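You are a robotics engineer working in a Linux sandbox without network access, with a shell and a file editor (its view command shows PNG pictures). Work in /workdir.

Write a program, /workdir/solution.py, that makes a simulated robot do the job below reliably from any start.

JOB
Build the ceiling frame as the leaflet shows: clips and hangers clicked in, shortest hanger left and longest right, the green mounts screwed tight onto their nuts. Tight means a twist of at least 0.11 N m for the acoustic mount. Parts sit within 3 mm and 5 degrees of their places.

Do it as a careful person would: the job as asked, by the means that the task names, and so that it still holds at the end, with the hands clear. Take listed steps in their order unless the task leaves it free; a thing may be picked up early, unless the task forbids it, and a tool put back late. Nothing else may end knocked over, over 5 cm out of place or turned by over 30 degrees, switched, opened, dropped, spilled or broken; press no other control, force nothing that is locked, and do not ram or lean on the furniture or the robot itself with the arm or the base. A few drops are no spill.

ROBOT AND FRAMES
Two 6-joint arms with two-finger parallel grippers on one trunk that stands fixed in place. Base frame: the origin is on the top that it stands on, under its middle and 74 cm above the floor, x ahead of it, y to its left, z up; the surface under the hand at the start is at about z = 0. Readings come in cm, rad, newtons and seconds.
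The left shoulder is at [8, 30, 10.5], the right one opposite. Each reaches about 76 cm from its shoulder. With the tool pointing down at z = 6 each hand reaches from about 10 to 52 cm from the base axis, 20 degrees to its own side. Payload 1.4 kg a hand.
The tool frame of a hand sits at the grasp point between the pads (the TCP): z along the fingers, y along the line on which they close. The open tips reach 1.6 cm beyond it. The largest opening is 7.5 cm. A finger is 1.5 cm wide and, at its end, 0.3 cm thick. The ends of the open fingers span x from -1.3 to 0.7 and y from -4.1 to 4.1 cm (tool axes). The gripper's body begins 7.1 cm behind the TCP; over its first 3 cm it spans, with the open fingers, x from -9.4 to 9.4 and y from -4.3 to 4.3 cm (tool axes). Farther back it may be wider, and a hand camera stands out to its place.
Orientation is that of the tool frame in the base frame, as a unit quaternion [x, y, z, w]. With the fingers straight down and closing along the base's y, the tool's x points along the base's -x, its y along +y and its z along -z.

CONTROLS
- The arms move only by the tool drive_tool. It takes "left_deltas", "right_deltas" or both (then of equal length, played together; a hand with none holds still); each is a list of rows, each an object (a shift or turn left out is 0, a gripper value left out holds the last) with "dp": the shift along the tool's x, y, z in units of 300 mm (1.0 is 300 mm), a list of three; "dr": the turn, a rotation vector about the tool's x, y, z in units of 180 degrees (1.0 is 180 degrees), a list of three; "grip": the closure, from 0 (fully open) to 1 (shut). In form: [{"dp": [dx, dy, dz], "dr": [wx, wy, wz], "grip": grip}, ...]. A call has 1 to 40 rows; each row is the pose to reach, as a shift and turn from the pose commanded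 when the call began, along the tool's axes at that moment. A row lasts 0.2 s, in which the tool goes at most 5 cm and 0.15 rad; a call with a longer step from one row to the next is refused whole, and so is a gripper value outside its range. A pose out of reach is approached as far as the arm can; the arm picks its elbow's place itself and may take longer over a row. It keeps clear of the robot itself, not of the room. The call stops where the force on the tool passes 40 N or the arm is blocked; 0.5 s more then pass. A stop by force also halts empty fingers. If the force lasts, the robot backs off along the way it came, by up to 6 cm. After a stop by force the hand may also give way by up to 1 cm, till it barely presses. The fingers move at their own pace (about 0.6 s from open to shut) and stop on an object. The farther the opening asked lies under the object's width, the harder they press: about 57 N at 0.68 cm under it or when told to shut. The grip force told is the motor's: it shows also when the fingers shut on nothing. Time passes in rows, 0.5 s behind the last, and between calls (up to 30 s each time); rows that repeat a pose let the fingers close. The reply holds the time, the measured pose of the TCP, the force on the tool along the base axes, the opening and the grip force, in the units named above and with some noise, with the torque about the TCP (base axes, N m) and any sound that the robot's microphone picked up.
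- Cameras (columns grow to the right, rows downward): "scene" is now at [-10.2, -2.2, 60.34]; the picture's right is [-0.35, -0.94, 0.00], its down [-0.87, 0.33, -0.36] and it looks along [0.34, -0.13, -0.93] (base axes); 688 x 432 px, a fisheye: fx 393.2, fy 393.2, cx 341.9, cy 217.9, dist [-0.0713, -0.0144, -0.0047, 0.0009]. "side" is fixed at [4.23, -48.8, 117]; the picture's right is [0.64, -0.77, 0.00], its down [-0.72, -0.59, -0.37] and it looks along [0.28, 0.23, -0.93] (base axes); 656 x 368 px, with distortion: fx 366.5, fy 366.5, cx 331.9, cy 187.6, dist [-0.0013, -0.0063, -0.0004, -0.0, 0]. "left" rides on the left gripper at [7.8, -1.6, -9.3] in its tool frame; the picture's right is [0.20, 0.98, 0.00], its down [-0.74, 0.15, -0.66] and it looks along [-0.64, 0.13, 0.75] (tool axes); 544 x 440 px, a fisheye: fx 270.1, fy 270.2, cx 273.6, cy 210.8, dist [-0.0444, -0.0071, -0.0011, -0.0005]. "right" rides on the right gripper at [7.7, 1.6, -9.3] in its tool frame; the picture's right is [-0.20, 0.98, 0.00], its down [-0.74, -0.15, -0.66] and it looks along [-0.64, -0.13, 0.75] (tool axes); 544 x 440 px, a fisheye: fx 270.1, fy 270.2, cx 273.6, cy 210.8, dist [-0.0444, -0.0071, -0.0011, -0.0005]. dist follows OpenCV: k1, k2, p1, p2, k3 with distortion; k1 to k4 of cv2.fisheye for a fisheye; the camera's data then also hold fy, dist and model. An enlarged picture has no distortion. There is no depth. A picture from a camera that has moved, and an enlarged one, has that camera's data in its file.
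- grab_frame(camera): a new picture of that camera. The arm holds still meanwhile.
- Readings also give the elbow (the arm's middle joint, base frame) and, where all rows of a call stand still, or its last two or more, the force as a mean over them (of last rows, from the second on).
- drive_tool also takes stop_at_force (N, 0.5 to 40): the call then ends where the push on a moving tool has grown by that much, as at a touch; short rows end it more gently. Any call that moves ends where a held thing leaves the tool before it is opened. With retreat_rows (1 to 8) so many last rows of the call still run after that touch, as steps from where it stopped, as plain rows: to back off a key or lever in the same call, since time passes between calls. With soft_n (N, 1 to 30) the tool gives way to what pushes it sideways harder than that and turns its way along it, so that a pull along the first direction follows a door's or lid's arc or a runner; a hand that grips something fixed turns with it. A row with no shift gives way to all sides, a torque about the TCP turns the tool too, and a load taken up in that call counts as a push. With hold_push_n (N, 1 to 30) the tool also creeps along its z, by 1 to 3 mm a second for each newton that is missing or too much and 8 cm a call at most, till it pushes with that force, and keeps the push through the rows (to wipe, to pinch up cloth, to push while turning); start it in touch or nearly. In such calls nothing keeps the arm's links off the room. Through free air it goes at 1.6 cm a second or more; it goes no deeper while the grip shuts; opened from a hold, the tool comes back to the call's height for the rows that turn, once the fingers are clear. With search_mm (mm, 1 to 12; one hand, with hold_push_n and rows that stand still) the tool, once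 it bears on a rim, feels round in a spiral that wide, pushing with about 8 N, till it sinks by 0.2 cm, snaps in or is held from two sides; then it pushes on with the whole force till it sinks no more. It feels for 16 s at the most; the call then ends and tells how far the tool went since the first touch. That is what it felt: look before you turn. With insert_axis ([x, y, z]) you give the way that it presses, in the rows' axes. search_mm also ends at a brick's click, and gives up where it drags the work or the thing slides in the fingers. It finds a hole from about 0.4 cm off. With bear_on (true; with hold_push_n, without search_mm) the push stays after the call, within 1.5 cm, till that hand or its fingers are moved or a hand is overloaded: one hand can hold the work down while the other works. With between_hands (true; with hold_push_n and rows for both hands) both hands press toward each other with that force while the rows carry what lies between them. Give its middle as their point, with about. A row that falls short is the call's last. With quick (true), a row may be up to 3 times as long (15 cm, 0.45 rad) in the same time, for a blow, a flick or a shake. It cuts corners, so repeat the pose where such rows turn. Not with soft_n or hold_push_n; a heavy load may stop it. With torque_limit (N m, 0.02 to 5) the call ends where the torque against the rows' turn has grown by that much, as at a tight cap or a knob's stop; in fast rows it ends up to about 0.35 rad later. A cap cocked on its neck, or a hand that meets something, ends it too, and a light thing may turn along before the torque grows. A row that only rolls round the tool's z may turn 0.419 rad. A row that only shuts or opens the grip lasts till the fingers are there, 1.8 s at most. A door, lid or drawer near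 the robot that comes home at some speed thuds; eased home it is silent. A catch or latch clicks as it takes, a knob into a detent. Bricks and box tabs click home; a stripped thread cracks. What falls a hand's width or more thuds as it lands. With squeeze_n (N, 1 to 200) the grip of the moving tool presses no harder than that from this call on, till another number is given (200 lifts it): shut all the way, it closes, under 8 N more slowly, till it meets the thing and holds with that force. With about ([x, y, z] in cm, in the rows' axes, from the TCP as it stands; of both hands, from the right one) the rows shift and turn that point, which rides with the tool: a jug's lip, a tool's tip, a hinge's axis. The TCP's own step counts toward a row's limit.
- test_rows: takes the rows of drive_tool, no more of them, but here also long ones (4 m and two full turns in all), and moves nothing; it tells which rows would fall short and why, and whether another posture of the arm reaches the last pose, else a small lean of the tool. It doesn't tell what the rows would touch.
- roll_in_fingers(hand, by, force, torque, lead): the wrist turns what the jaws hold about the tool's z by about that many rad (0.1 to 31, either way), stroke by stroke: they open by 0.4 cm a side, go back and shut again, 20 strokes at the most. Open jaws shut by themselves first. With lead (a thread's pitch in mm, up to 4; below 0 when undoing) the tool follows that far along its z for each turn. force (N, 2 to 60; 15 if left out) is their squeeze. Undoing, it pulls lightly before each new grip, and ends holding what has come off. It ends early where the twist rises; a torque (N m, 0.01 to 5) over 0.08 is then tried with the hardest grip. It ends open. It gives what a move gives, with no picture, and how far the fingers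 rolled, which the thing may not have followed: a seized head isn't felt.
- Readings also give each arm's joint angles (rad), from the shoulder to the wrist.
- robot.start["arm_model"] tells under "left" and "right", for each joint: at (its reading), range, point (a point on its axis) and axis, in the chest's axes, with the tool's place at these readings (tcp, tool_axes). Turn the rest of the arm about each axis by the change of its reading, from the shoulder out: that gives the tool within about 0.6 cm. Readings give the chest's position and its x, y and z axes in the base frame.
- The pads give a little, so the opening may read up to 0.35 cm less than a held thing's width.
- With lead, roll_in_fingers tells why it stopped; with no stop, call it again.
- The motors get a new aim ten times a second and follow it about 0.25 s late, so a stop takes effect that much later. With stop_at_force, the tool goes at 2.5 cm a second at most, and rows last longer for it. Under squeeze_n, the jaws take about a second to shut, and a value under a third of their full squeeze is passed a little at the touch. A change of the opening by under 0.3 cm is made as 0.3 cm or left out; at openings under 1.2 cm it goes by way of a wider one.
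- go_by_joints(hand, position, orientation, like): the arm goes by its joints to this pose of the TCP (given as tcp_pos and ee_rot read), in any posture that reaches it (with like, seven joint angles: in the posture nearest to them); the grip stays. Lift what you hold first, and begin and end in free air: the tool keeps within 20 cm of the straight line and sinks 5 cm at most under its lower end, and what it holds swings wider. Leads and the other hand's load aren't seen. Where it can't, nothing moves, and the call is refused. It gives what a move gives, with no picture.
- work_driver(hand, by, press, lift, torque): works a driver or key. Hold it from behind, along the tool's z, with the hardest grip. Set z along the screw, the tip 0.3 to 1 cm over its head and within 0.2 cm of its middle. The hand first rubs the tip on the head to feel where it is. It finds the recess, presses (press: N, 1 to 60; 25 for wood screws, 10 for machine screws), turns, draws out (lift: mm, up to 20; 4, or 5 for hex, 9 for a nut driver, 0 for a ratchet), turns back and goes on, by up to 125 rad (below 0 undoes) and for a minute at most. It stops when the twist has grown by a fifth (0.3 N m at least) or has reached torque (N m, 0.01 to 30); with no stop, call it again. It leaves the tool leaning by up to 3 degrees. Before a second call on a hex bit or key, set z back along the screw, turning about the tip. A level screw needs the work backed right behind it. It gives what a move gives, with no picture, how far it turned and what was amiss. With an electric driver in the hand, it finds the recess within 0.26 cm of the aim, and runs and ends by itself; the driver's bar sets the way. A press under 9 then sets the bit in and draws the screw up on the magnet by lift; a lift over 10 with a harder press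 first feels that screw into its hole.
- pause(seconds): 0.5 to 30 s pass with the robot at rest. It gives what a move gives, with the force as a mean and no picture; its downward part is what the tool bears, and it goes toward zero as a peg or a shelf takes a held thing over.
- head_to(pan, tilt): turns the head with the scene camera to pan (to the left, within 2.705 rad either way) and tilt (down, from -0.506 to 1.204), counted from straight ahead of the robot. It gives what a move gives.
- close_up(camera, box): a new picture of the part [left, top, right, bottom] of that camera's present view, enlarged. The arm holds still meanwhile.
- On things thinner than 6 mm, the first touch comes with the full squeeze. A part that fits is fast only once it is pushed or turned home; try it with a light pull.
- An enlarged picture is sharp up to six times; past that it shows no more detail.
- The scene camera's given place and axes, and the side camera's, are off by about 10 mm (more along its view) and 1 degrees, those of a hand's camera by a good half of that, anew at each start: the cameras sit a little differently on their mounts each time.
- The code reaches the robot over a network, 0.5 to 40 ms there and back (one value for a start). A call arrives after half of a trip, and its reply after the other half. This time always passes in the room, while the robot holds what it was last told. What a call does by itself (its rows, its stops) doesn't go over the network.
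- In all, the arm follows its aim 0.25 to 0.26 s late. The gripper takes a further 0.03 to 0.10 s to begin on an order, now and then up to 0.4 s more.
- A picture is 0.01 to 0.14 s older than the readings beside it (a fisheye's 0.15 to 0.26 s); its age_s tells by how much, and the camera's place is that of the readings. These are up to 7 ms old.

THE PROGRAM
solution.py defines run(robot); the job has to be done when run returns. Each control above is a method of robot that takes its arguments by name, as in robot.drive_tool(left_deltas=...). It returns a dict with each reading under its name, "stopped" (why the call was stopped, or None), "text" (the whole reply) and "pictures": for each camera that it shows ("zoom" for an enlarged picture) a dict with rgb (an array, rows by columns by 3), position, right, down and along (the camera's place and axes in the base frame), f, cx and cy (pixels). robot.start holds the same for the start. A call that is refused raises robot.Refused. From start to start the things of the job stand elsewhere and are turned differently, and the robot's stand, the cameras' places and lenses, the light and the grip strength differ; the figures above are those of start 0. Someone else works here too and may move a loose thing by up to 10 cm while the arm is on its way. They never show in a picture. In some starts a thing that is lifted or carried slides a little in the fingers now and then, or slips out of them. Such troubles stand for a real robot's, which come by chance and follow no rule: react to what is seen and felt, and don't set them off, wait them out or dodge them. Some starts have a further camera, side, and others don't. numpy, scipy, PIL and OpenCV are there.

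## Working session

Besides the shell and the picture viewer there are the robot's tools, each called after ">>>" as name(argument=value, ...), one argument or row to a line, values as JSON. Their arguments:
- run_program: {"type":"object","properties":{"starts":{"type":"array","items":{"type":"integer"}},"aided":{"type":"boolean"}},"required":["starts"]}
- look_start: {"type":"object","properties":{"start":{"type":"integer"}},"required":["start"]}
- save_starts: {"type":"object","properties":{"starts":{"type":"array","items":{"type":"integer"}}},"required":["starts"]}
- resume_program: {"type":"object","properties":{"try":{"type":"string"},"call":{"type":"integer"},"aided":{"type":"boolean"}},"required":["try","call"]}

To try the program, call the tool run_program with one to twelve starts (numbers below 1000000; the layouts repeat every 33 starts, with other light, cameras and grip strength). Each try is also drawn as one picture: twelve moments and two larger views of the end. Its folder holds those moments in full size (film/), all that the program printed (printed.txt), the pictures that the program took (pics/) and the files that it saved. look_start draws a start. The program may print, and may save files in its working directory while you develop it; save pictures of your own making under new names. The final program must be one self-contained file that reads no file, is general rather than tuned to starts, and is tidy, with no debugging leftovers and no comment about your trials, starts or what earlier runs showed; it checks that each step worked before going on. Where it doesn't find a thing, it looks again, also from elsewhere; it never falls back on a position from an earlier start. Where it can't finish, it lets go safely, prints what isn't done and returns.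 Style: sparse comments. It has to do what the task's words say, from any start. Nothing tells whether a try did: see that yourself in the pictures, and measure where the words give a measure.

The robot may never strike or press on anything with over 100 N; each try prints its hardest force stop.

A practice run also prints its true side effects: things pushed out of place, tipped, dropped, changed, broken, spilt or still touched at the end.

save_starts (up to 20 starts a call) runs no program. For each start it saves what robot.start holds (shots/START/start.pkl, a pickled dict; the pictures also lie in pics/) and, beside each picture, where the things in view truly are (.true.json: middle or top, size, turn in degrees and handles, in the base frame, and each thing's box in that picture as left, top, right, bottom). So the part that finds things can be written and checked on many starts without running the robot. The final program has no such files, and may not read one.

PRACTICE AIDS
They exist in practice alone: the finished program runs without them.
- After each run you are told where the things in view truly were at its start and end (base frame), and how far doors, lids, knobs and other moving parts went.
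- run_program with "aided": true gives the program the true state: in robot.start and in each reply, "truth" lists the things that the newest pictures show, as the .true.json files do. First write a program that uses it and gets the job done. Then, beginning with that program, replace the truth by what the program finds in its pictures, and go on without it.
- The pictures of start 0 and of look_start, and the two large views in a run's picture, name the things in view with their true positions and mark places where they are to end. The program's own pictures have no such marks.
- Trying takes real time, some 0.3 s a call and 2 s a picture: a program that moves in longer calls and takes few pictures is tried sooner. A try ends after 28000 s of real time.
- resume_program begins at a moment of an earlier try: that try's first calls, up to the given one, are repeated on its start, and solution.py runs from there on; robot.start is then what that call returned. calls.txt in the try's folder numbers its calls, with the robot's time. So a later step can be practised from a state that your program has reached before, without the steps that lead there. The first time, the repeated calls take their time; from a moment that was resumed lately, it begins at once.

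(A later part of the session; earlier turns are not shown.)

```bash
cd /workdir && ls src dev exp runs && wc -l src/*.py && cat src/00_geometry.py src/10_models.py
```

```text
dev:
build.py
cad.py
cad_board.py
cad_board2.py
cad_f.py
cad_f2.py
cad_f3.py
cad_parts.py
cal1.py
cal2.py
cal3.py
cmp.py
debug.py
env.py
fits.py
geo0.py
leaf.py
lg.sh
mont.py
rect_f.py
refit.py
sim.py
t_plan.py
t_survey.py
t_why.py
u.py

exp:
base0.py
collect1.py
ik.py
t1.py
t2.py
t3.py
t4.py
t5.py
t6.py
t7.py
t8.py

runs:
003_start1
004_start1
005_start1
006_start1
007_start0
007_start1
007_start7
008_start7
009_start0
009_start11
009_start2
009_start20
009_start31
009_start5
010_start0
010_start11
010_start14
010_start20
010_start31
010_start5
011_start0
011_start31
012_start2
013_start2
014_start2
015_start2
016_start2
017_start2
018_start2
019_start2
020_start2
021_start2
022_start2
023_start2
024_start2
025_start0
026_start0
027_start0
027_start21
027_start5
028_start0
028_start2
028_start21
028_start3
029_start0
029_start21
029_start3
030_start0
031_start0
032_start0

src:
00_geometry.py
10_models.py
20_vision.py
30_kinematics.py
40_arm.py
50_table.py
60_planning.py
70_job.py
80_skills.py
  185 src/00_geometry.py
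  171 src/10_models.py
  191 src/20_vision.py
   91 src/30_kinematics.py
  268 src/40_arm.py
  150 src/50_table.py
  156 src/60_planning.py
  184 src/70_job.py
  298 src/80_skills.py
 1694 total
"""Builds the ceiling frame: channels, clips, hangers and mounts, in the leaflet's order.

Lengths are in cm. Poses are 4x4 matrices; twists are (shift, rotation vector).
"""
import itertools

import cv2
import numpy as np
from scipy.spatial.transform import Rotation

DEG = np.pi / 180


class Trouble(Exception):
    """A step did not work."""


class Lost(Trouble):
    """A part is no longer where it was known to be."""

    def __init__(self, part):
        super().__init__(f'the {part.kind.name} is gone')
        self.part = part


# ---------------------------------------------------------------- geometry

def shift(x=0.0, y=0.0, z=0.0):
    T = np.eye(4)
    T[:3, 3] = x, y, z
    return T


def turn(axis, angle):
    """Rotation about x, y or z by an angle, or by an array of angles."""
    i = 'xyz'.index(axis)
    j, k = (i + 1) % 3, (i + 2) % 3
    T = np.zeros(np.shape(angle) + (4, 4))
    T[..., i, i] = T[..., 3, 3] = 1
    T[..., j, j] = T[..., k, k] = np.cos(angle)
    T[..., k, j] = np.sin(angle)
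    T[..., j, k] = -T[..., k, j]
    return T


def inv(T):
    out = np.zeros_like(T)
    out[..., :3, :3] = np.swapaxes(T[..., :3, :3], -1, -2)
    out[..., :3, 3:] = -out[..., :3, :3] @ T[..., :3, 3:]
    out[..., 3, 3] = 1
    return out


def apply(T, points):
    return np.asarray(points) @ np.swapaxes(T[..., :3, :3], -1, -2) + T[..., None, :3, 3]


def twist(x):
    x = np.asarray(x, float)
    T = np.zeros(x.shape[:-1] + (4, 4))
    T[..., :3, :3] = Rotation.from_rotvec(x[..., 3:]).as_matrix()
    T[..., :3, 3] = x[..., :3]
    T[..., 3, 3] = 1
    return T


def untwist(T):
    return np.concatenate([T[..., :3, 3], Rotation.from_matrix(T[..., :3, :3]).as_rotvec()], -1)


def adjoint(T):
    """Takes a small twist in the frame T to the frame that T is given in."""
    R = T[:3, :3]
    return np.block([[R, np.cross(T[:3, 3], R.T).T], [np.zeros((3, 3)), R]])


def moved(cov, T):
    A = adjoint(T)
    return A @ cov @ A.T


def spread(shifts, degrees):
    """Covariance of a twist."""
    return np.diag(np.r_[np.broadcast_to(shifts, 3), np.broadcast_to(degrees, 3) * DEG] ** 2)


def gap(A, B):
    """Distance and angle (degrees) between two poses."""
    x = untwist(inv(A) @ B)
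    return np.linalg.norm(x[..., :3], axis=-1), np.linalg.norm(x[..., 3:], axis=-1) / DEG


def heading(T):
    return np.arctan2(T[1, 0] - T[0, 1], T[0, 0] + T[1, 1])


def flat(x, y, yaw):
    return shift(x, y) @ turn('z', yaw)


def rectangle(x0, x1, y0, y1, z, inset=0.0):
    x0, x1 = min(x0, x1) + inset, max(x0, x1) - inset
    y0, y1 = min(y0, y1) + inset, max(y0, y1) - inset
    return np.array([(x0, y0, z), (x1, y0, z), (x1, y1, z), (x0, y1, z)])


def circle(r, z, n=24):
    a = np.arange(n) * 2 * np.pi / n
    return np.c_[r * np.cos(a), r * np.sin(a), np.full(n, z)]


def box(x0, x1, y0, y1, z0, z1):
    return np.array([rectangle(x0, x1, y0, y1, z0), rectangle(x0, x1, y0, y1, z1)])


def cylinder(r, z0, z1, n=24):
    return np.array([circle(r, z0, n), circle(r, z1, n)])


class Shape:
    """A body made of convex solids, each a stack of rings of corners; telltale weighs what sets it apart."""

    def __init__(self, solids, telltale=lambda x, y, z: np.isfinite(x)):
        self.solids, self.telltale = solids, telltale
        starts, ends, faces1, faces2, planes = [], [], [], [], []
        for S in solids:
            rings, n, _ = S.shape
            nxt = np.roll(S, -1, 1)
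            sides = np.cross(nxt[1:] - S[:-1], S[1:] - nxt[:-1]).reshape(-1, 3)
            caps = [np.cross(S[i] - S[i].mean(0), nxt[i] - S[i].mean(0)).sum(0) for i in (0, -1)]
            normals = np.vstack([sides, caps])
            at = np.vstack([S[:-1].reshape(-1, 3), S[0, 0], S[-1, 0]])
            normals /= np.linalg.norm(normals, axis=1, keepdims=True)
            normals *= np.sign(((at - S.mean((0, 1))) * normals).sum(1))[:, None]
            planes.append(np.c_[normals, (normals * at).sum(1)])
            sides = normals[:-2].reshape(rings - 1, n, 3)
            bands = np.concatenate([np.tile(normals[-2], (1, n, 1)), sides, np.tile(normals[-1], (1, n, 1))])
            starts += [S, S[:-1]]
            ends += [nxt, S[1:]]
            faces1 += [bands[:-1], sides]
            faces2 += [bands[1:], np.roll(sides, 1, 1)]
        self.starts, self.ends, self.faces1, self.faces2 = (
            np.vstack([a.reshape(-1, 3) for a in group]) for group in (starts, ends, faces1, faces2))
        self.smooth = (self.faces1 * self.faces2).sum(1) > 0.93
        self.planes = np.vstack(planes)
        self.first = np.cumsum([0] + [len(p) for p in planes[:-1]])
        self.low, self.high = self.starts.min(0), self.starts.max(0)
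        self.middle = (self.low + self.high) / 2
        self.radius = np.linalg.norm(self.high - self.middle)

    def emphasis(self, points):
        """Weights that give the telltale points up to half of the say."""
        marks = self.telltale(*points.T)
        return np.where(marks, marks * np.clip((marks == 0).sum() / (marks.sum() + 1), 1, 10), 1)

    def placed(self, T):
        return [apply(T, S) for S in self.solids]

    def hides(self, eye, points, slack=0.0):
        """Which points lie behind the body, grown by slack, as seen from eye."""
        rays = points - eye
        length = np.linalg.norm(rays, axis=1)
        hidden = np.linalg.norm(np.cross(rays, self.middle - eye), axis=1) < (self.radius + slack) * length
        if hidden.any():
            rate = (self.planes[:, :3] @ rays[hidden].T).astype('f4') + np.float32(1e-9)
            t = (self.planes[:, 3:] - self.planes[:, :3] @ eye[:, None] + slack - 0.004).astype('f4') / rate
            enter = np.maximum.reduceat(np.where(rate < 0, t, 0), self.first)
            leave = np.minimum.reduceat(np.where(rate < 0, 9, t), self.first)
            hidden[hidden] = (enter < np.minimum(leave, 1 - 0.03 / length[hidden])).any(0)
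        return hidden

    def edge_points(self, eye, step):
        """Edge numbers and fractions along them of points that face eye, about step rad apart."""
        sight = eye - (self.starts + self.ends) / 2
        far = np.linalg.norm(sight, axis=1)
        sight /= far[:, None]
        c1, c2 = (self.faces1 * sight).sum(1), (self.faces2 * sight).sum(1)
        shown = np.where(self.smooth, c1 * c2 < 0, np.maximum(c1, c2) > 0.05)
        n = np.linalg.norm(np.cross(self.ends - self.starts, sight), axis=1) / far / step
        n = np.where(shown & (n > 0.3), np.clip(n, 1, 150), 0).astype(int)
        edge = np.repeat(np.arange(len(n)), n)
        return edge, (np.arange(len(edge)) - np.repeat(np.cumsum(n) - n, n) + 0.5) / n[edge]

    def at(self, edge, fraction):
        return self.starts[edge] + fraction[:, None] * (self.ends[edge] - self.starts[edge])
# ---------------------------------------------------------------- the things

SIDES = (1, -1)
ROWS = (10.5, 0.0, -10.5)
COLUMNS = (7.2, -7.2)
UPRIGHT, DOWN = np.eye(4), turn('y', np.pi)


def jig_shape():
    def block(x0, x1, y0, y1, top):
        return np.array([rectangle(x0, x1, y0, y1, 1.2), rectangle(x0, x1, y0, y1, top - 0.3),
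                         rectangle(x0, x1, y0, y1, top, 0.3)])

    def pocket(end, top):
        return Shape([block(end, end + 1.34, -3.71, 3.71, top)]
                     + [block(end - 1.26, end, 2.41 * s, 3.71 * s, top) for s in SIDES])

    solids = [box(-13.5, 13.5, -17, 17, 0, 1.2)]
    for s in SIDES:
        for y in ROWS:
            solids += pocket(11.56, 4.1).placed(flat(0, y, (1 - s) * np.pi / 2))
        for x in COLUMNS:
            solids += pocket(15.06, 2.3).placed(flat(x, 0, s * np.pi / 2))
        solids += [cylinder(0.37, 1.2, 1.22, 16) + [12.3 * s, 15.8 * t, 0] for t in SIDES]
    return Shape(solids)


def channel_shape(length, tabs):
    a = length / 2
    solids = [box(-a, a, -2.35, 2.35, 0, 0.08)]
    for s in SIDES:
        solids += [box(-a, a, 2.27 * s, 2.35 * s, 0.08, 1.72), box(-a, a, 1.75 * s, 2.35 * s, 1.72, 1.8)]
        if tabs:
            solids.append(np.array([rectangle(x * s, 1.68 * s, -1.2, 1.2, z)
                                    for x, z in ((1.35, 0.08), (1.35, 0.45), (1.6, 0.75))]))
    return Shape(solids, lambda x, y, z: (np.abs(x) > a - 0.01) | (np.abs(y) < 1.3))


def clip_shape():
    solids = [box(-2.7, 2.7, -2.11, 2.11, 2.84, 3.07), cylinder(0.36, 3.07, 3.09, 16)]
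    for s in SIDES:
        solids.append(box(2.45 * s, 2.7 * s, -2.11, 2.11, 1.1, 2.84))
        solids.append(np.array([rectangle(2.45 * s, 2.7 * s, -y, y, z)
                                for y, z in ((1.27, 0), (1.715, 0.42), (1.715, 1.1))]))
    return Shape(solids)


def hanger_shape(length):
    return Shape([np.array([rectangle(-1.3, 1.3, -1.7, 1.7, 0, 0.3), rectangle(-1.3, 1.3, -1.7, 1.7, 0.35)]),
                  box(-1.3, 1.3, 1.46, 1.7, 0.35, 2.87), box(-1.3, 1.3, -1.46, -1.7, 0.35, 2.87),
                  box(-1.3, 1.3, -1.7, 1.7, 2.87, 3.13), cylinder(0.575, 3.13, 3.63, 6),
                  cylinder(0.575, length - 1.5, length - 1, 6),
                  np.array([circle(0.29, 3.63), circle(0.29, length - 0.12), circle(0.2, length)])],
                 lambda x, y, z: (z > 4) * (1 + ((z > length - 0.13) | (np.hypot(x, y) > 0.4))))


def mount_shape():
    return Shape([cylinder(1.58, 0, 0.3), cylinder(1.45, 0.3, 2.7), cylinder(1.9, 2.7, 3.0),
                  cylinder(0.38, 3.0, 3.02, 16)])


def finger_shape(opening):
    def ring(z, thick, side):
        u = (1.6 - z) / 6.4
        back, inner = -0.7 - 5.8 * u, -0.05 + 0.36 * u
        corners = ((0.6, inner), (back, inner), (back, (inner + thick) / 2), (0.6, thick))
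        return [(x, side * (opening / 2 + y), z) for x, y in corners]

    levels = ((1.6, 0.27), (-1.02, 0.736), (-4.8, 2.33))
    return Shape([np.array([ring(*a, s), ring(*b, s)]) for s in SIDES for a, b in zip(levels, levels[1:])])


def hand_balls(opening, side):
    """The gripper and its camera as balls (x, y, z, radius) in the tool frame."""
    finger = [(0.45, 1.45, 0.16), (-0.6, 1.45, 0.16), (0.35, 0.4, 0.27), (-1.55, 0.4, 0.25), (0.25, -1, 0.4),
              (-1.3, -1, 0.35), (-2.7, -1, 0.3), (-0.2, -2.8, 0.8), (-2.2, -2.8, 0.65), (-4.1, -2.8, 0.5),
              (-0.6, -5, 1.25), (-3.2, -5, 1.0), (-5.9, -5, 0.8), (-8.3, -5.8, 1.0)]
    return np.array([(x, s * (opening / 2 + r), z, r) for x, z, r in finger for s in SIDES]
                    + [(x, y, -8.6, 2.0) for x in (-1.2, -7.6) for y in (-3.2, 0, 3.2)]
                    + [(-4.4, 0, -12, 3.6), (3.5, -0.8 * side, -12.5, 1.6), (8.4, -1.7 * side, -9.8, 2.3)])


class Grasp:
    """A tool pose in a part's frame. A final one serves to fit the part, a rough one only to shift it."""

    def __init__(self, pose, width, final, price):
        self.pose, self.width, self.final, self.price = pose, width, final, price
        self.rough = price >= 2


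def pinches(point, width, headings, leans, depth, final=(), price=0.0, cants=(0,), tilt=UPRIGHT):
    """Grasps with the middle of the fingertips depth past point; a positive lean lowers the camera."""
    return [Grasp(shift(*point) @ inv(tilt) @ turn('z', h * DEG) @ turn('x', cant * DEG) @ turn('y', -lean * DEG)
                  @ DOWN @ shift(z=depth - 1.6), width, lean in final, price + abs(cant) / 20)
            for h in headings for lean in leans for cant in cants]


class Kind:
    """A sort of part: its shape, how it rests on the table, its turns that look alike, its grasps."""

    def __init__(self, name, shape, entry, tilts, symmetry, grasps, boxes=None):
        self.name, self.shape, self.entry = name, shape, entry
        self.rests = [self.rest(tilt) for tilt in tilts]
        self.alike = turn('z', np.arange(symmetry) * 2 * np.pi / symmetry)
        self.grasps = grasps
        self.boxes = np.array(boxes or [(shape.low, shape.high)], float)
        self.family = [self]
        balls = []
        for low, high in self.boxes:
            r = min((high - low).min() / 2, 1.0)
            grid = [np.linspace(a + r, b - r, int(np.ceil((b - a - 2 * r) / 2.5)) + 1) for a, b in zip(low, high)]
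            balls += [(*p, r) for p in itertools.product(*grid)]
        self.balls = np.array(balls)

    def rest(self, tilt):
        """The pose in which the part, turned so, lies on the table with its middle over the origin."""
        middle = apply(tilt, [self.shape.middle])[0]
        return shift(-middle[0], -middle[1], -apply(tilt, self.shape.starts)[:, 2].min()) @ tilt


def channel_kind(name, length):
    grasps = []
    for lean, s in itertools.product(range(-24, 41, 8), SIDES):
        height, way = 0.7 + 0.6 * abs(np.sin(lean * DEG)), ([90 - 90 * s], [lean], 0)
        for x in (0, 3, -3, 6, -6):
            grasps += pinches((x - 0.9 * s, 0, height), 4.7, *way, final=[lean], price=abs(x) / 4)
        for x, y in itertools.product((3.5, -3.5), (2.05, -2.05)):
            grasps += pinches((x - 0.9 * s, y, height + 0.1), 0.6, *way, price=2)
    return Kind(name, channel_shape(length, length < 25), 1.1, [UPRIGHT], 2, grasps)


def clip_kind():
    grasps = pinches((0, 0, 2.1), 5.4, (90, 270), range(-36, 55, 6), 0.5, final=range(-30, 43))
    grasps += pinches((0, 0, 2.95), 4.2, (0, 180), range(-36, 61, 6), 0.7)
    grasps += pinches((0, 0, 2.4), 5.4, (70, 90, 110, 250, 270, 290), (40, 46, 52), 0.5, price=2, cants=CANTS)
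    return Kind('clip', clip_shape(), 2.9, [UPRIGHT], 2, grasps)


def hanger_kind(name, length, droop, hold, width):
    lying = turn('y', (90 + droop) * DEG)
    grasps = pinches((0, 0, length - 1.25), 1.0, (0, 180), range(-30, 43, 6), 0.6, final=range(-30, 43))
    grasps += pinches((0, 0, hold), width, (0, 180), range(52, 141, 8), 0.4)
    grasps += pinches((-0.4, 0, 1.8), 3.4, (0, 180), range(-24, 49, 8), 0.4, price=2, tilt=lying)
    grasps += pinches((-0.9, 0, 1.6), 4.0, [h for h in range(0, 360, 30) if h % 180], range(16, 49, 8), 0.4,
                      price=3, tilt=lying)
    boxes = [((-1.3, -1.7, 0), (1.3, 1.7, 3.13)), ((-0.5, -0.5, 3.13), (0.5, 0.5, length))]
    return Kind(name, hanger_shape(length), 1.75, [lying, UPRIGHT], 2, grasps, boxes)


def mount_kind():
    grasps = pinches((0, 0, 2.85), 3.8, range(0, 360, 15), range(0, 57, 8), 0.8, final=range(41))
    grasps += pinches((0, 0, 2.6), 3.8, range(0, 360, 8), (46, 52), 0.7, price=2, cants=CANTS)
    return Kind('mount', mount_shape(), 1.0, [UPRIGHT], 24, grasps)


CANTS = (0, 20, -20)
CHANNELS = LONG, SHORT = channel_kind('long channel', 30), channel_kind('short channel', 23)
CLIP, MOUNT = clip_kind(), mount_kind()
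HANGERS = [hanger_kind('short hanger', 7.5, 0, 6.25, 1.0), hanger_kind('medium hanger', 9.5, 0, 8.25, 1.0),
           hanger_kind('long hanger', 11.5, 6, 7.0, 0.58)]
LONG.family = SHORT.family = CHANNELS
HANGERS[0].family = HANGERS[1].family = HANGERS[2].family = HANGERS
JIG = jig_shape()
LEAFLET = Shape([box(0, 0.3, -21.15, 21.15, 0, 30.2)])

# The places in the jig's frame, step by step
STEPS = [[(LONG, shift(x, 0, 1.2) @ turn('z', np.pi / 2)) for x in COLUMNS],
         [(SHORT, shift(0, y, 3.0)) for y in ROWS],
         [(CLIP, shift(x, y, 1.9) @ turn('z', np.pi / 2)) for x in COLUMNS for y in ROWS],
         *[[(kind, shift(0, y, 3.08))] for kind, y in zip(HANGERS, ROWS)],
         *[[(MOUNT, shift(0, y, 2.08 + kind.shape.high[2]))] for kind, y in zip(HANGERS, ROWS)]]
```

```bash
cd /workdir && cat src/20_vision.py src/30_kinematics.py
```

```text
# ---------------------------------------------------------------- vision

class View:
    """An undistorted picture. Poses here are those of a body in the camera's frame."""

    def __init__(self, picture):
        self.rgb = picture['rgb']
        self.f = picture['f']
        self.centre = np.array([picture['cx'], picture['cy']])
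        self.given = camera_pose(picture)
        self.log = cv2.GaussianBlur(np.log(self.rgb.astype('f4') + 25), (0, 0), 0.8)
        self.edges = self.field = None

    def pixels(self, Q):
        return Q[..., :2] / np.maximum(Q[..., 2:], 0.1) * self.f + self.centre

    def inside(self, uv, margin=3):
        return ((uv > margin) & (uv < np.array(self.rgb.shape[1::-1]) - 1 - margin)).all(-1)

    def on_plane(self, camera, uv, z):
        rays = np.c_[(uv - self.centre) / self.f, np.ones(len(uv))] @ camera[:3, :3].T
        return camera[:2, 3] + rays[:, :2] * ((z - camera[2, 3]) / np.minimum(rays[:, 2:], -1e-3))

    def edge_pixels(self):
        """Pixels on edges, and the direction across each."""
        if self.edges is None:
            gx, gy = (cv2.Sobel(self.log, cv2.CV_32F, d, 1 - d) / 4 for d in (1, 0))
            a, b, c = (gx * gx).sum(2), (gy * gy).sum(2), (gx * gy).sum(2)
            angle = 0.5 * np.arctan2(2 * c, a - b)
            size = 1000 * np.sqrt(0.5 * (a + b + np.hypot(a - b, 2 * c)))
            found = cv2.Canny((size * np.cos(angle)).astype('i2'), (size * np.sin(angle)).astype('i2'),
                              50, 90, L2gradient=True)
            v, u = np.nonzero(found)
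            self.edges = np.c_[u, v], angle[v, u]
        return self.edges

    def outline(self, shape, T, cover=(), step=6):
        """The body's visible edge points, their pixels and the picture's direction across them."""
        edge, fraction = shape.edge_points(inv(T)[:3, 3], step / self.f)
        Q = apply(T, shape.at(edge, fraction))
        keep = (Q[:, 2] > 1) & self.inside(self.pixels(Q))
        for other, place, slack in list(cover) + [(shape, T, 0)]:
            back = inv(place)
            keep[keep] = ~other.hides(back[:3, 3], apply(back, Q[keep]), slack)
        edge, fraction = edge[keep], fraction[keep]
        uv = self.pixels(Q[keep])
        along = self.pixels(apply(T, shape.at(edge, fraction + 1e-3))) - uv
        along /= np.linalg.norm(along, axis=1, keepdims=True) + 1e-12
        return shape.at(edge, fraction), uv, along[:, ::-1] * [1, -1]

    def crossings(self, uv, across, reach):
        """Offsets and weights of the strongest edges along short lines through uv."""
        steps = np.arange(-reach - 2, reach + 3)
        profile = 0
        for side in (-2, 0, 2):
            at = ((uv + side * across[:, ::-1] * [1, -1])[:, None] + steps[:, None] * across[:, None]).astype('f4')
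            profile += cv2.remap(self.log, at[..., 0], at[..., 1], cv2.INTER_LINEAR,
                                 borderMode=cv2.BORDER_REPLICATE) / 3
        slope = np.linalg.norm(profile[:, 2:] - profile[:, :-2], axis=2)
        a, b, c = slope[:, :-2], slope[:, 1:-1], slope[:, 2:]
        strength = np.where((b >= a) & (b > c), b, 0)
        offset = steps[2:-2] + 0.5 * (a - c) / np.minimum(a - 2 * b + c, -1e-6)
        best = np.argsort(-strength, 1)[:, :6]
        strength = np.take_along_axis(strength, best, 1)
        return np.take_along_axis(offset, best, 1), (strength / (strength + 0.08)) ** 2

    def fit(self, shape, prior, cov, cover=(), start=None, reach=8):
        """Draws the body's edges onto the picture's, given its likely pose and the spread of that."""
        T = prior if start is None else start
        stiffness = np.linalg.inv(cov)
        for reach in (reach, max(reach // 2, 4), 3):
            points, uv, across = self.outline(shape, T, cover)
            if len(points) < 12:
                return Fit(prior, np.zeros((6, 6)), 0.0, 0, 0.0, 0.0)
            offsets, strengths = self.crossings(uv, across, reach)
            for width in np.geomspace(reach / 2, max(reach / 6, 0.8), 6):
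                Q = apply(T, points)
                errors = offsets - ((self.pixels(Q) - uv) * across).sum(1)[:, None]
                votes = strengths * np.exp(-0.5 * (errors / width) ** 2)
                total = votes.sum(1)
                weight = total / (total + 0.15) * np.minimum(2 * total, 1)
                error = (votes * errors).sum(1) / (total + 1e-9)
                g = np.c_[across, -(across * Q[:, :2]).sum(1) / Q[:, 2]] * (self.f / Q[:, 2:]) @ T[:3, :3]
                J = np.c_[g, np.cross(points, g)]
                weighted = J.T * weight / max(1.2, width) ** 2
                away = untwist(inv(prior) @ T)
                T = T @ twist(np.linalg.solve(weighted @ J + stiffness, weighted @ error - stiffness @ away))
        return Fit(T, weighted @ J, np.average(weight, weights=shape.emphasis(points)), len(points),
                   shape.telltale(*points.T) @ (weight - 0.25), np.sqrt(away @ stiffness @ away))

    def search(self, shape, prior, cov, cover=(), seed=0):
        """Tries many poses round the likely one and keeps that whose edges lie best."""
        points, _, across = self.outline(shape, prior, cover)
        if len(points) < 12:
            return prior
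        if self.field is None:
            uv, angle = self.edge_pixels()
            self.field = edge_distances(uv[:, ::-1], angle, self.rgb.shape[:2])
        random = np.random.default_rng(seed)
        some = np.argsort(random.random(len(points)) / shape.emphasis(points))[:200]
        points, emphasis = points[some].astype('f4'), shape.emphasis(points[some])
        sector = sector_of(np.arctan2(across[some, 1], across[some, 0]))
        root = np.linalg.cholesky(cov).T
        tries = random.normal(size=(2000, 6))
        for width, keep, jitter in ((8, 80, .4), (6, 50, .25), (4, 30, .15), (3, 20, .08), (2, 1, 0)):
            uv = self.pixels(apply((prior @ twist(tries @ root)).astype('f4'), points))
            u, v = np.clip(uv + 0.5, 0, np.array(self.rgb.shape[1::-1]) - 1).astype(int).transpose(2, 0, 1)
            score = np.where(self.inside(uv, 0), np.exp(-self.field[sector, v, u] / width), 0.25)
            score = score @ emphasis / emphasis.sum()
            tries = tries[np.argsort(0.002 * (tries ** 2).sum(1) - score)[:keep]]
            tries = np.vstack([tries, np.repeat(tries, 800 // keep, 0)
                               + jitter * random.normal(size=(800 // keep * keep, 6))])
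        return prior @ twist(tries[0] @ root)

    def locate(self, shape, prior, cov, cover=(), searches=2):
        starts = [prior] + [self.search(shape, prior, cov, cover, seed) for seed in range(searches)]
        fits = [self.fit(shape, prior, cov, cover, start) for start in starts]
        return max(fits, key=lambda fit: fit.score - 0.002 * fit.surprise ** 2)


class Fit:
    def __init__(self, pose, information, score, count, proof, surprise):
        self.pose, self.information = pose, information
        self.score, self.count, self.proof, self.surprise = score, count, proof, surprise


def camera_pose(picture):
    U, _, V = np.linalg.svd(np.stack([picture['right'], picture['down'], picture['along']], 1))
    T = shift(*picture['position'])
    T[:3, :3] = U @ V
    return T


def sector_of(angle):
    return np.round(angle / np.pi * 12).astype(int) % 12


def edge_distances(cells, angle, size):
    """For each of twelve directions, the distance from each cell to an edge that runs so."""
    layers = []
    for k in range(12):
        near = np.abs((angle - k * np.pi / 12 + np.pi / 2) % np.pi - np.pi / 2) < 14 * DEG
        empty = np.ones(size, 'u1')
        empty[tuple(cells[near].T)] = 0
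        layers.append(np.minimum(cv2.distanceTransform(empty, cv2.DIST_L2, 3), 99))
    return np.array(layers)


class Scan:
    """Slides the outlines of bodies, as seen from above, over a picture of the table."""
    CELL = 0.25

    def __init__(self, view, camera, area):
        self.view, self.camera = view, camera
        self.corner = np.array(area[::2], float)
        self.size = ((np.array(area[1::2]) - self.corner) / self.CELL).astype(int)
        self.levels = {}

    def level(self, z):
        if z not in self.levels:
            uv, angle = self.view.edge_pixels()
            at = self.view.on_plane(self.camera, uv, z)
            along = self.view.on_plane(self.camera, uv + np.c_[-np.sin(angle), np.cos(angle)], z) - at
            cells = np.round((at - self.corner) / self.CELL).astype(int)
            keep = ((cells >= 0) & (cells < self.size)).all(1)
            far = edge_distances(cells[keep], np.arctan2(along[keep, 1], along[keep, 0]), self.size)
            near = np.exp(-0.5 * (far * self.CELL / 0.3) ** 2)
            self.levels[z] = near * (1 - 0.5 * np.roll(near, 6, 0))
        return self.levels[z]

    def best(self, shape, yaws, count):
        """The likeliest poses on the table of a shape that stands over the origin."""
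        eye = np.array([0, 0, 300.0])
        edge, fraction = shape.edge_points(eye, shape.radius / 8 / 300)
        points, along = shape.at(edge, fraction), (shape.ends - shape.starts)[edge]
        keep = ~shape.hides(eye, points) & (np.abs(along[:, 2]) < 0.3 * np.linalg.norm(along, axis=1))
        some = np.random.default_rng(0).permutation(np.flatnonzero(keep))[:90]
        points, direction = points[some], np.arctan2(along[some, 1], along[some, 0])
        layers = [self.level(round(z / 0.3) * 0.3) for z in points[:, 2]]
        best, best_yaw = np.zeros(self.size, 'f4'), np.zeros(self.size, 'f4')
        for yaw in yaws:
            total = np.zeros(self.size, 'f4')
            cells = np.round(apply(turn('z', yaw), points)[:, :2] / self.CELL).astype(int)
            for (i, j), layer, sector in zip(cells, layers, sector_of(direction + yaw)):
                total[max(-i, 0):-i if i > 0 else None, max(-j, 0):-j if j > 0 else None] += layer[
                    sector, max(i, 0):i if i < 0 else None, max(j, 0):j if j < 0 else None]
            best_yaw[total > best] = yaw
            best = np.maximum(best, total)
        peaks = np.argwhere((best >= cv2.dilate(best, np.ones((11, 11)))) & (best > 0.25 * len(points)))
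        peaks = sorted(map(tuple, peaks), key=lambda cell: -best[cell])[:count]
        return [flat(*(self.corner + np.array(cell) * self.CELL), best_yaw[cell]) for cell in peaks]
# ---------------------------------------------------------------- kinematics

JOINT_AXES = 'zyyyxz'
LINKS = [shift(2, 0, 10.5), shift(z=26.4), shift(z=25.22), shift(z=7.41), shift(), shift(4.39, 0, 16.62)]
LOW = np.array([-2.5, -1.53, 0.1, -1.29, -1.53, -2.055])
HIGH = np.array([2.5, 2.05, 2.8, 1.776, 1.53, 2.055])
STIFFNESS = np.array([80, 80, 80, 10, 10, 10.0])  # N m / rad


def chain(base, q):
    """The frame behind each joint, and last the tool's."""
    frames, T = [], base
    for i, axis in enumerate(JOINT_AXES):
        frames.append(T @ turn(axis, q[..., i]))
        T = frames[-1] @ LINKS[i]
    return frames + [T]


def joints(base, tool):
    """Joint angles for tool poses; the elbow's angle is 0 where they are too far."""
    W = inv(base) @ tool @ inv(LINKS[5])
    x, y, z = np.moveaxis(W[..., :3, 3], -1, 0)
    swing = np.arctan2(y, x)
    W = turn('z', -swing) @ W
    pitch = np.arctan2(W[..., 0, 2], W[..., 2, 2]) % (2 * np.pi)
    lean = -np.arcsin(np.clip(W[..., 1, 2], -1, 1))
    roll = np.arctan2(W[..., 1, 0], W[..., 1, 1])
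    out, up = np.hypot(x, y) - 2 - 7.41 * np.sin(pitch), z - 10.5 - 7.41 * np.cos(pitch)
    elbow = np.arccos(np.clip((out ** 2 + up ** 2 - 26.4 ** 2 - 25.22 ** 2) / (2 * 26.4 * 25.22), -1, 1))
    shoulder = np.arctan2(out, up) - np.arctan2(25.22 * np.sin(elbow), 26.4 + 25.22 * np.cos(elbow))
    return np.stack([swing, shoulder, elbow, pitch - shoulder - elbow, lean, roll], -1)


def room_in_joints(q):
    return np.minimum(q - LOW, HIGH - q).min(-1)


def gravity_torques(q):
    frames = chain(np.eye(4), q)
    at = [T[..., :3, 3] for T in frames]
    weights = [(1, 1.4, (at[1] + at[2]) / 2), (2, 1.0, (at[2] + at[3]) / 2), (3, 0.45, at[4]),
               (5, 0.9, apply(frames[6], [[-3, 0, -10]])[..., 0, :])]
    return np.stack([
        sum((frames[j][..., :3, 'xyz'.index(axis)] * np.cross(where - at[j], [0, 0, -0.0981 * mass])).sum(-1)
            for last, mass, where in weights if last >= j)
        for j, axis in enumerate(JOINT_AXES)], -1)


class Calibration:
    """Learns, from where a camera finds itself to be, how it differs from what is read."""

    def __init__(self, model, mean, sigma, noise):
        self.model, self.noise = model, noise
        self.mean, self.stiffness = np.array(mean, float), np.diag(np.asarray(sigma, float) ** -2)
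        self.values, self.cov = self.mean.copy(), np.linalg.inv(self.stiffness)
        self.readings, self.poses, self.roots = [], [], []

    def slopes(self, readings):
        poses = self.model(self.values, readings)
        steps = 1e-5 * np.eye(len(self.values))
        return poses, np.stack([untwist(inv(poses) @ self.model(self.values + s, readings)) / 1e-5 for s in steps], -1)

    def predict(self, reading):
        """The camera's pose, and the covariance of that in its own frame."""
        poses, J = self.slopes(reading[None])
        return poses[0], J[0] @ self.cov @ J[0].T + self.noise

    def fix(self, which, mean, information):
        self.mean[which] = self.values[which] = mean
        self.stiffness[which, which] = information
        self.update()

    def add(self, reading, pose, information):
        information = np.linalg.solve(np.eye(6) + information @ self.noise, information)
        size, axes = np.linalg.eigh((information + information.T) / 2)
        self.readings.append(reading)
        self.poses.append(pose)
        self.roots.append((axes * np.sqrt(np.maximum(size, 0))).T)
        self.update()

    def update(self):
        self.cov = np.linalg.inv(self.stiffness)
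        readings, seen, roots = np.array(self.readings), np.array(self.poses), np.array(self.roots)
        for _ in range(2 if self.poses else 0):
            poses, J = self.slopes(readings)
            error = (roots @ untwist(inv(poses) @ seen)[..., None])[..., 0]
            trust = 1 / (1 + (error ** 2).sum(1) / 25) if len(seen) > 8 else np.ones(len(seen))
            J = roots @ J
            self.cov = np.linalg.inv(np.einsum('n,nia,nib->ab', trust, J, J) + self.stiffness)
            self.values += self.cov @ (np.einsum('n,nia,ni->a', trust, J, error)
                                       - self.stiffness @ (self.values - self.mean))
```

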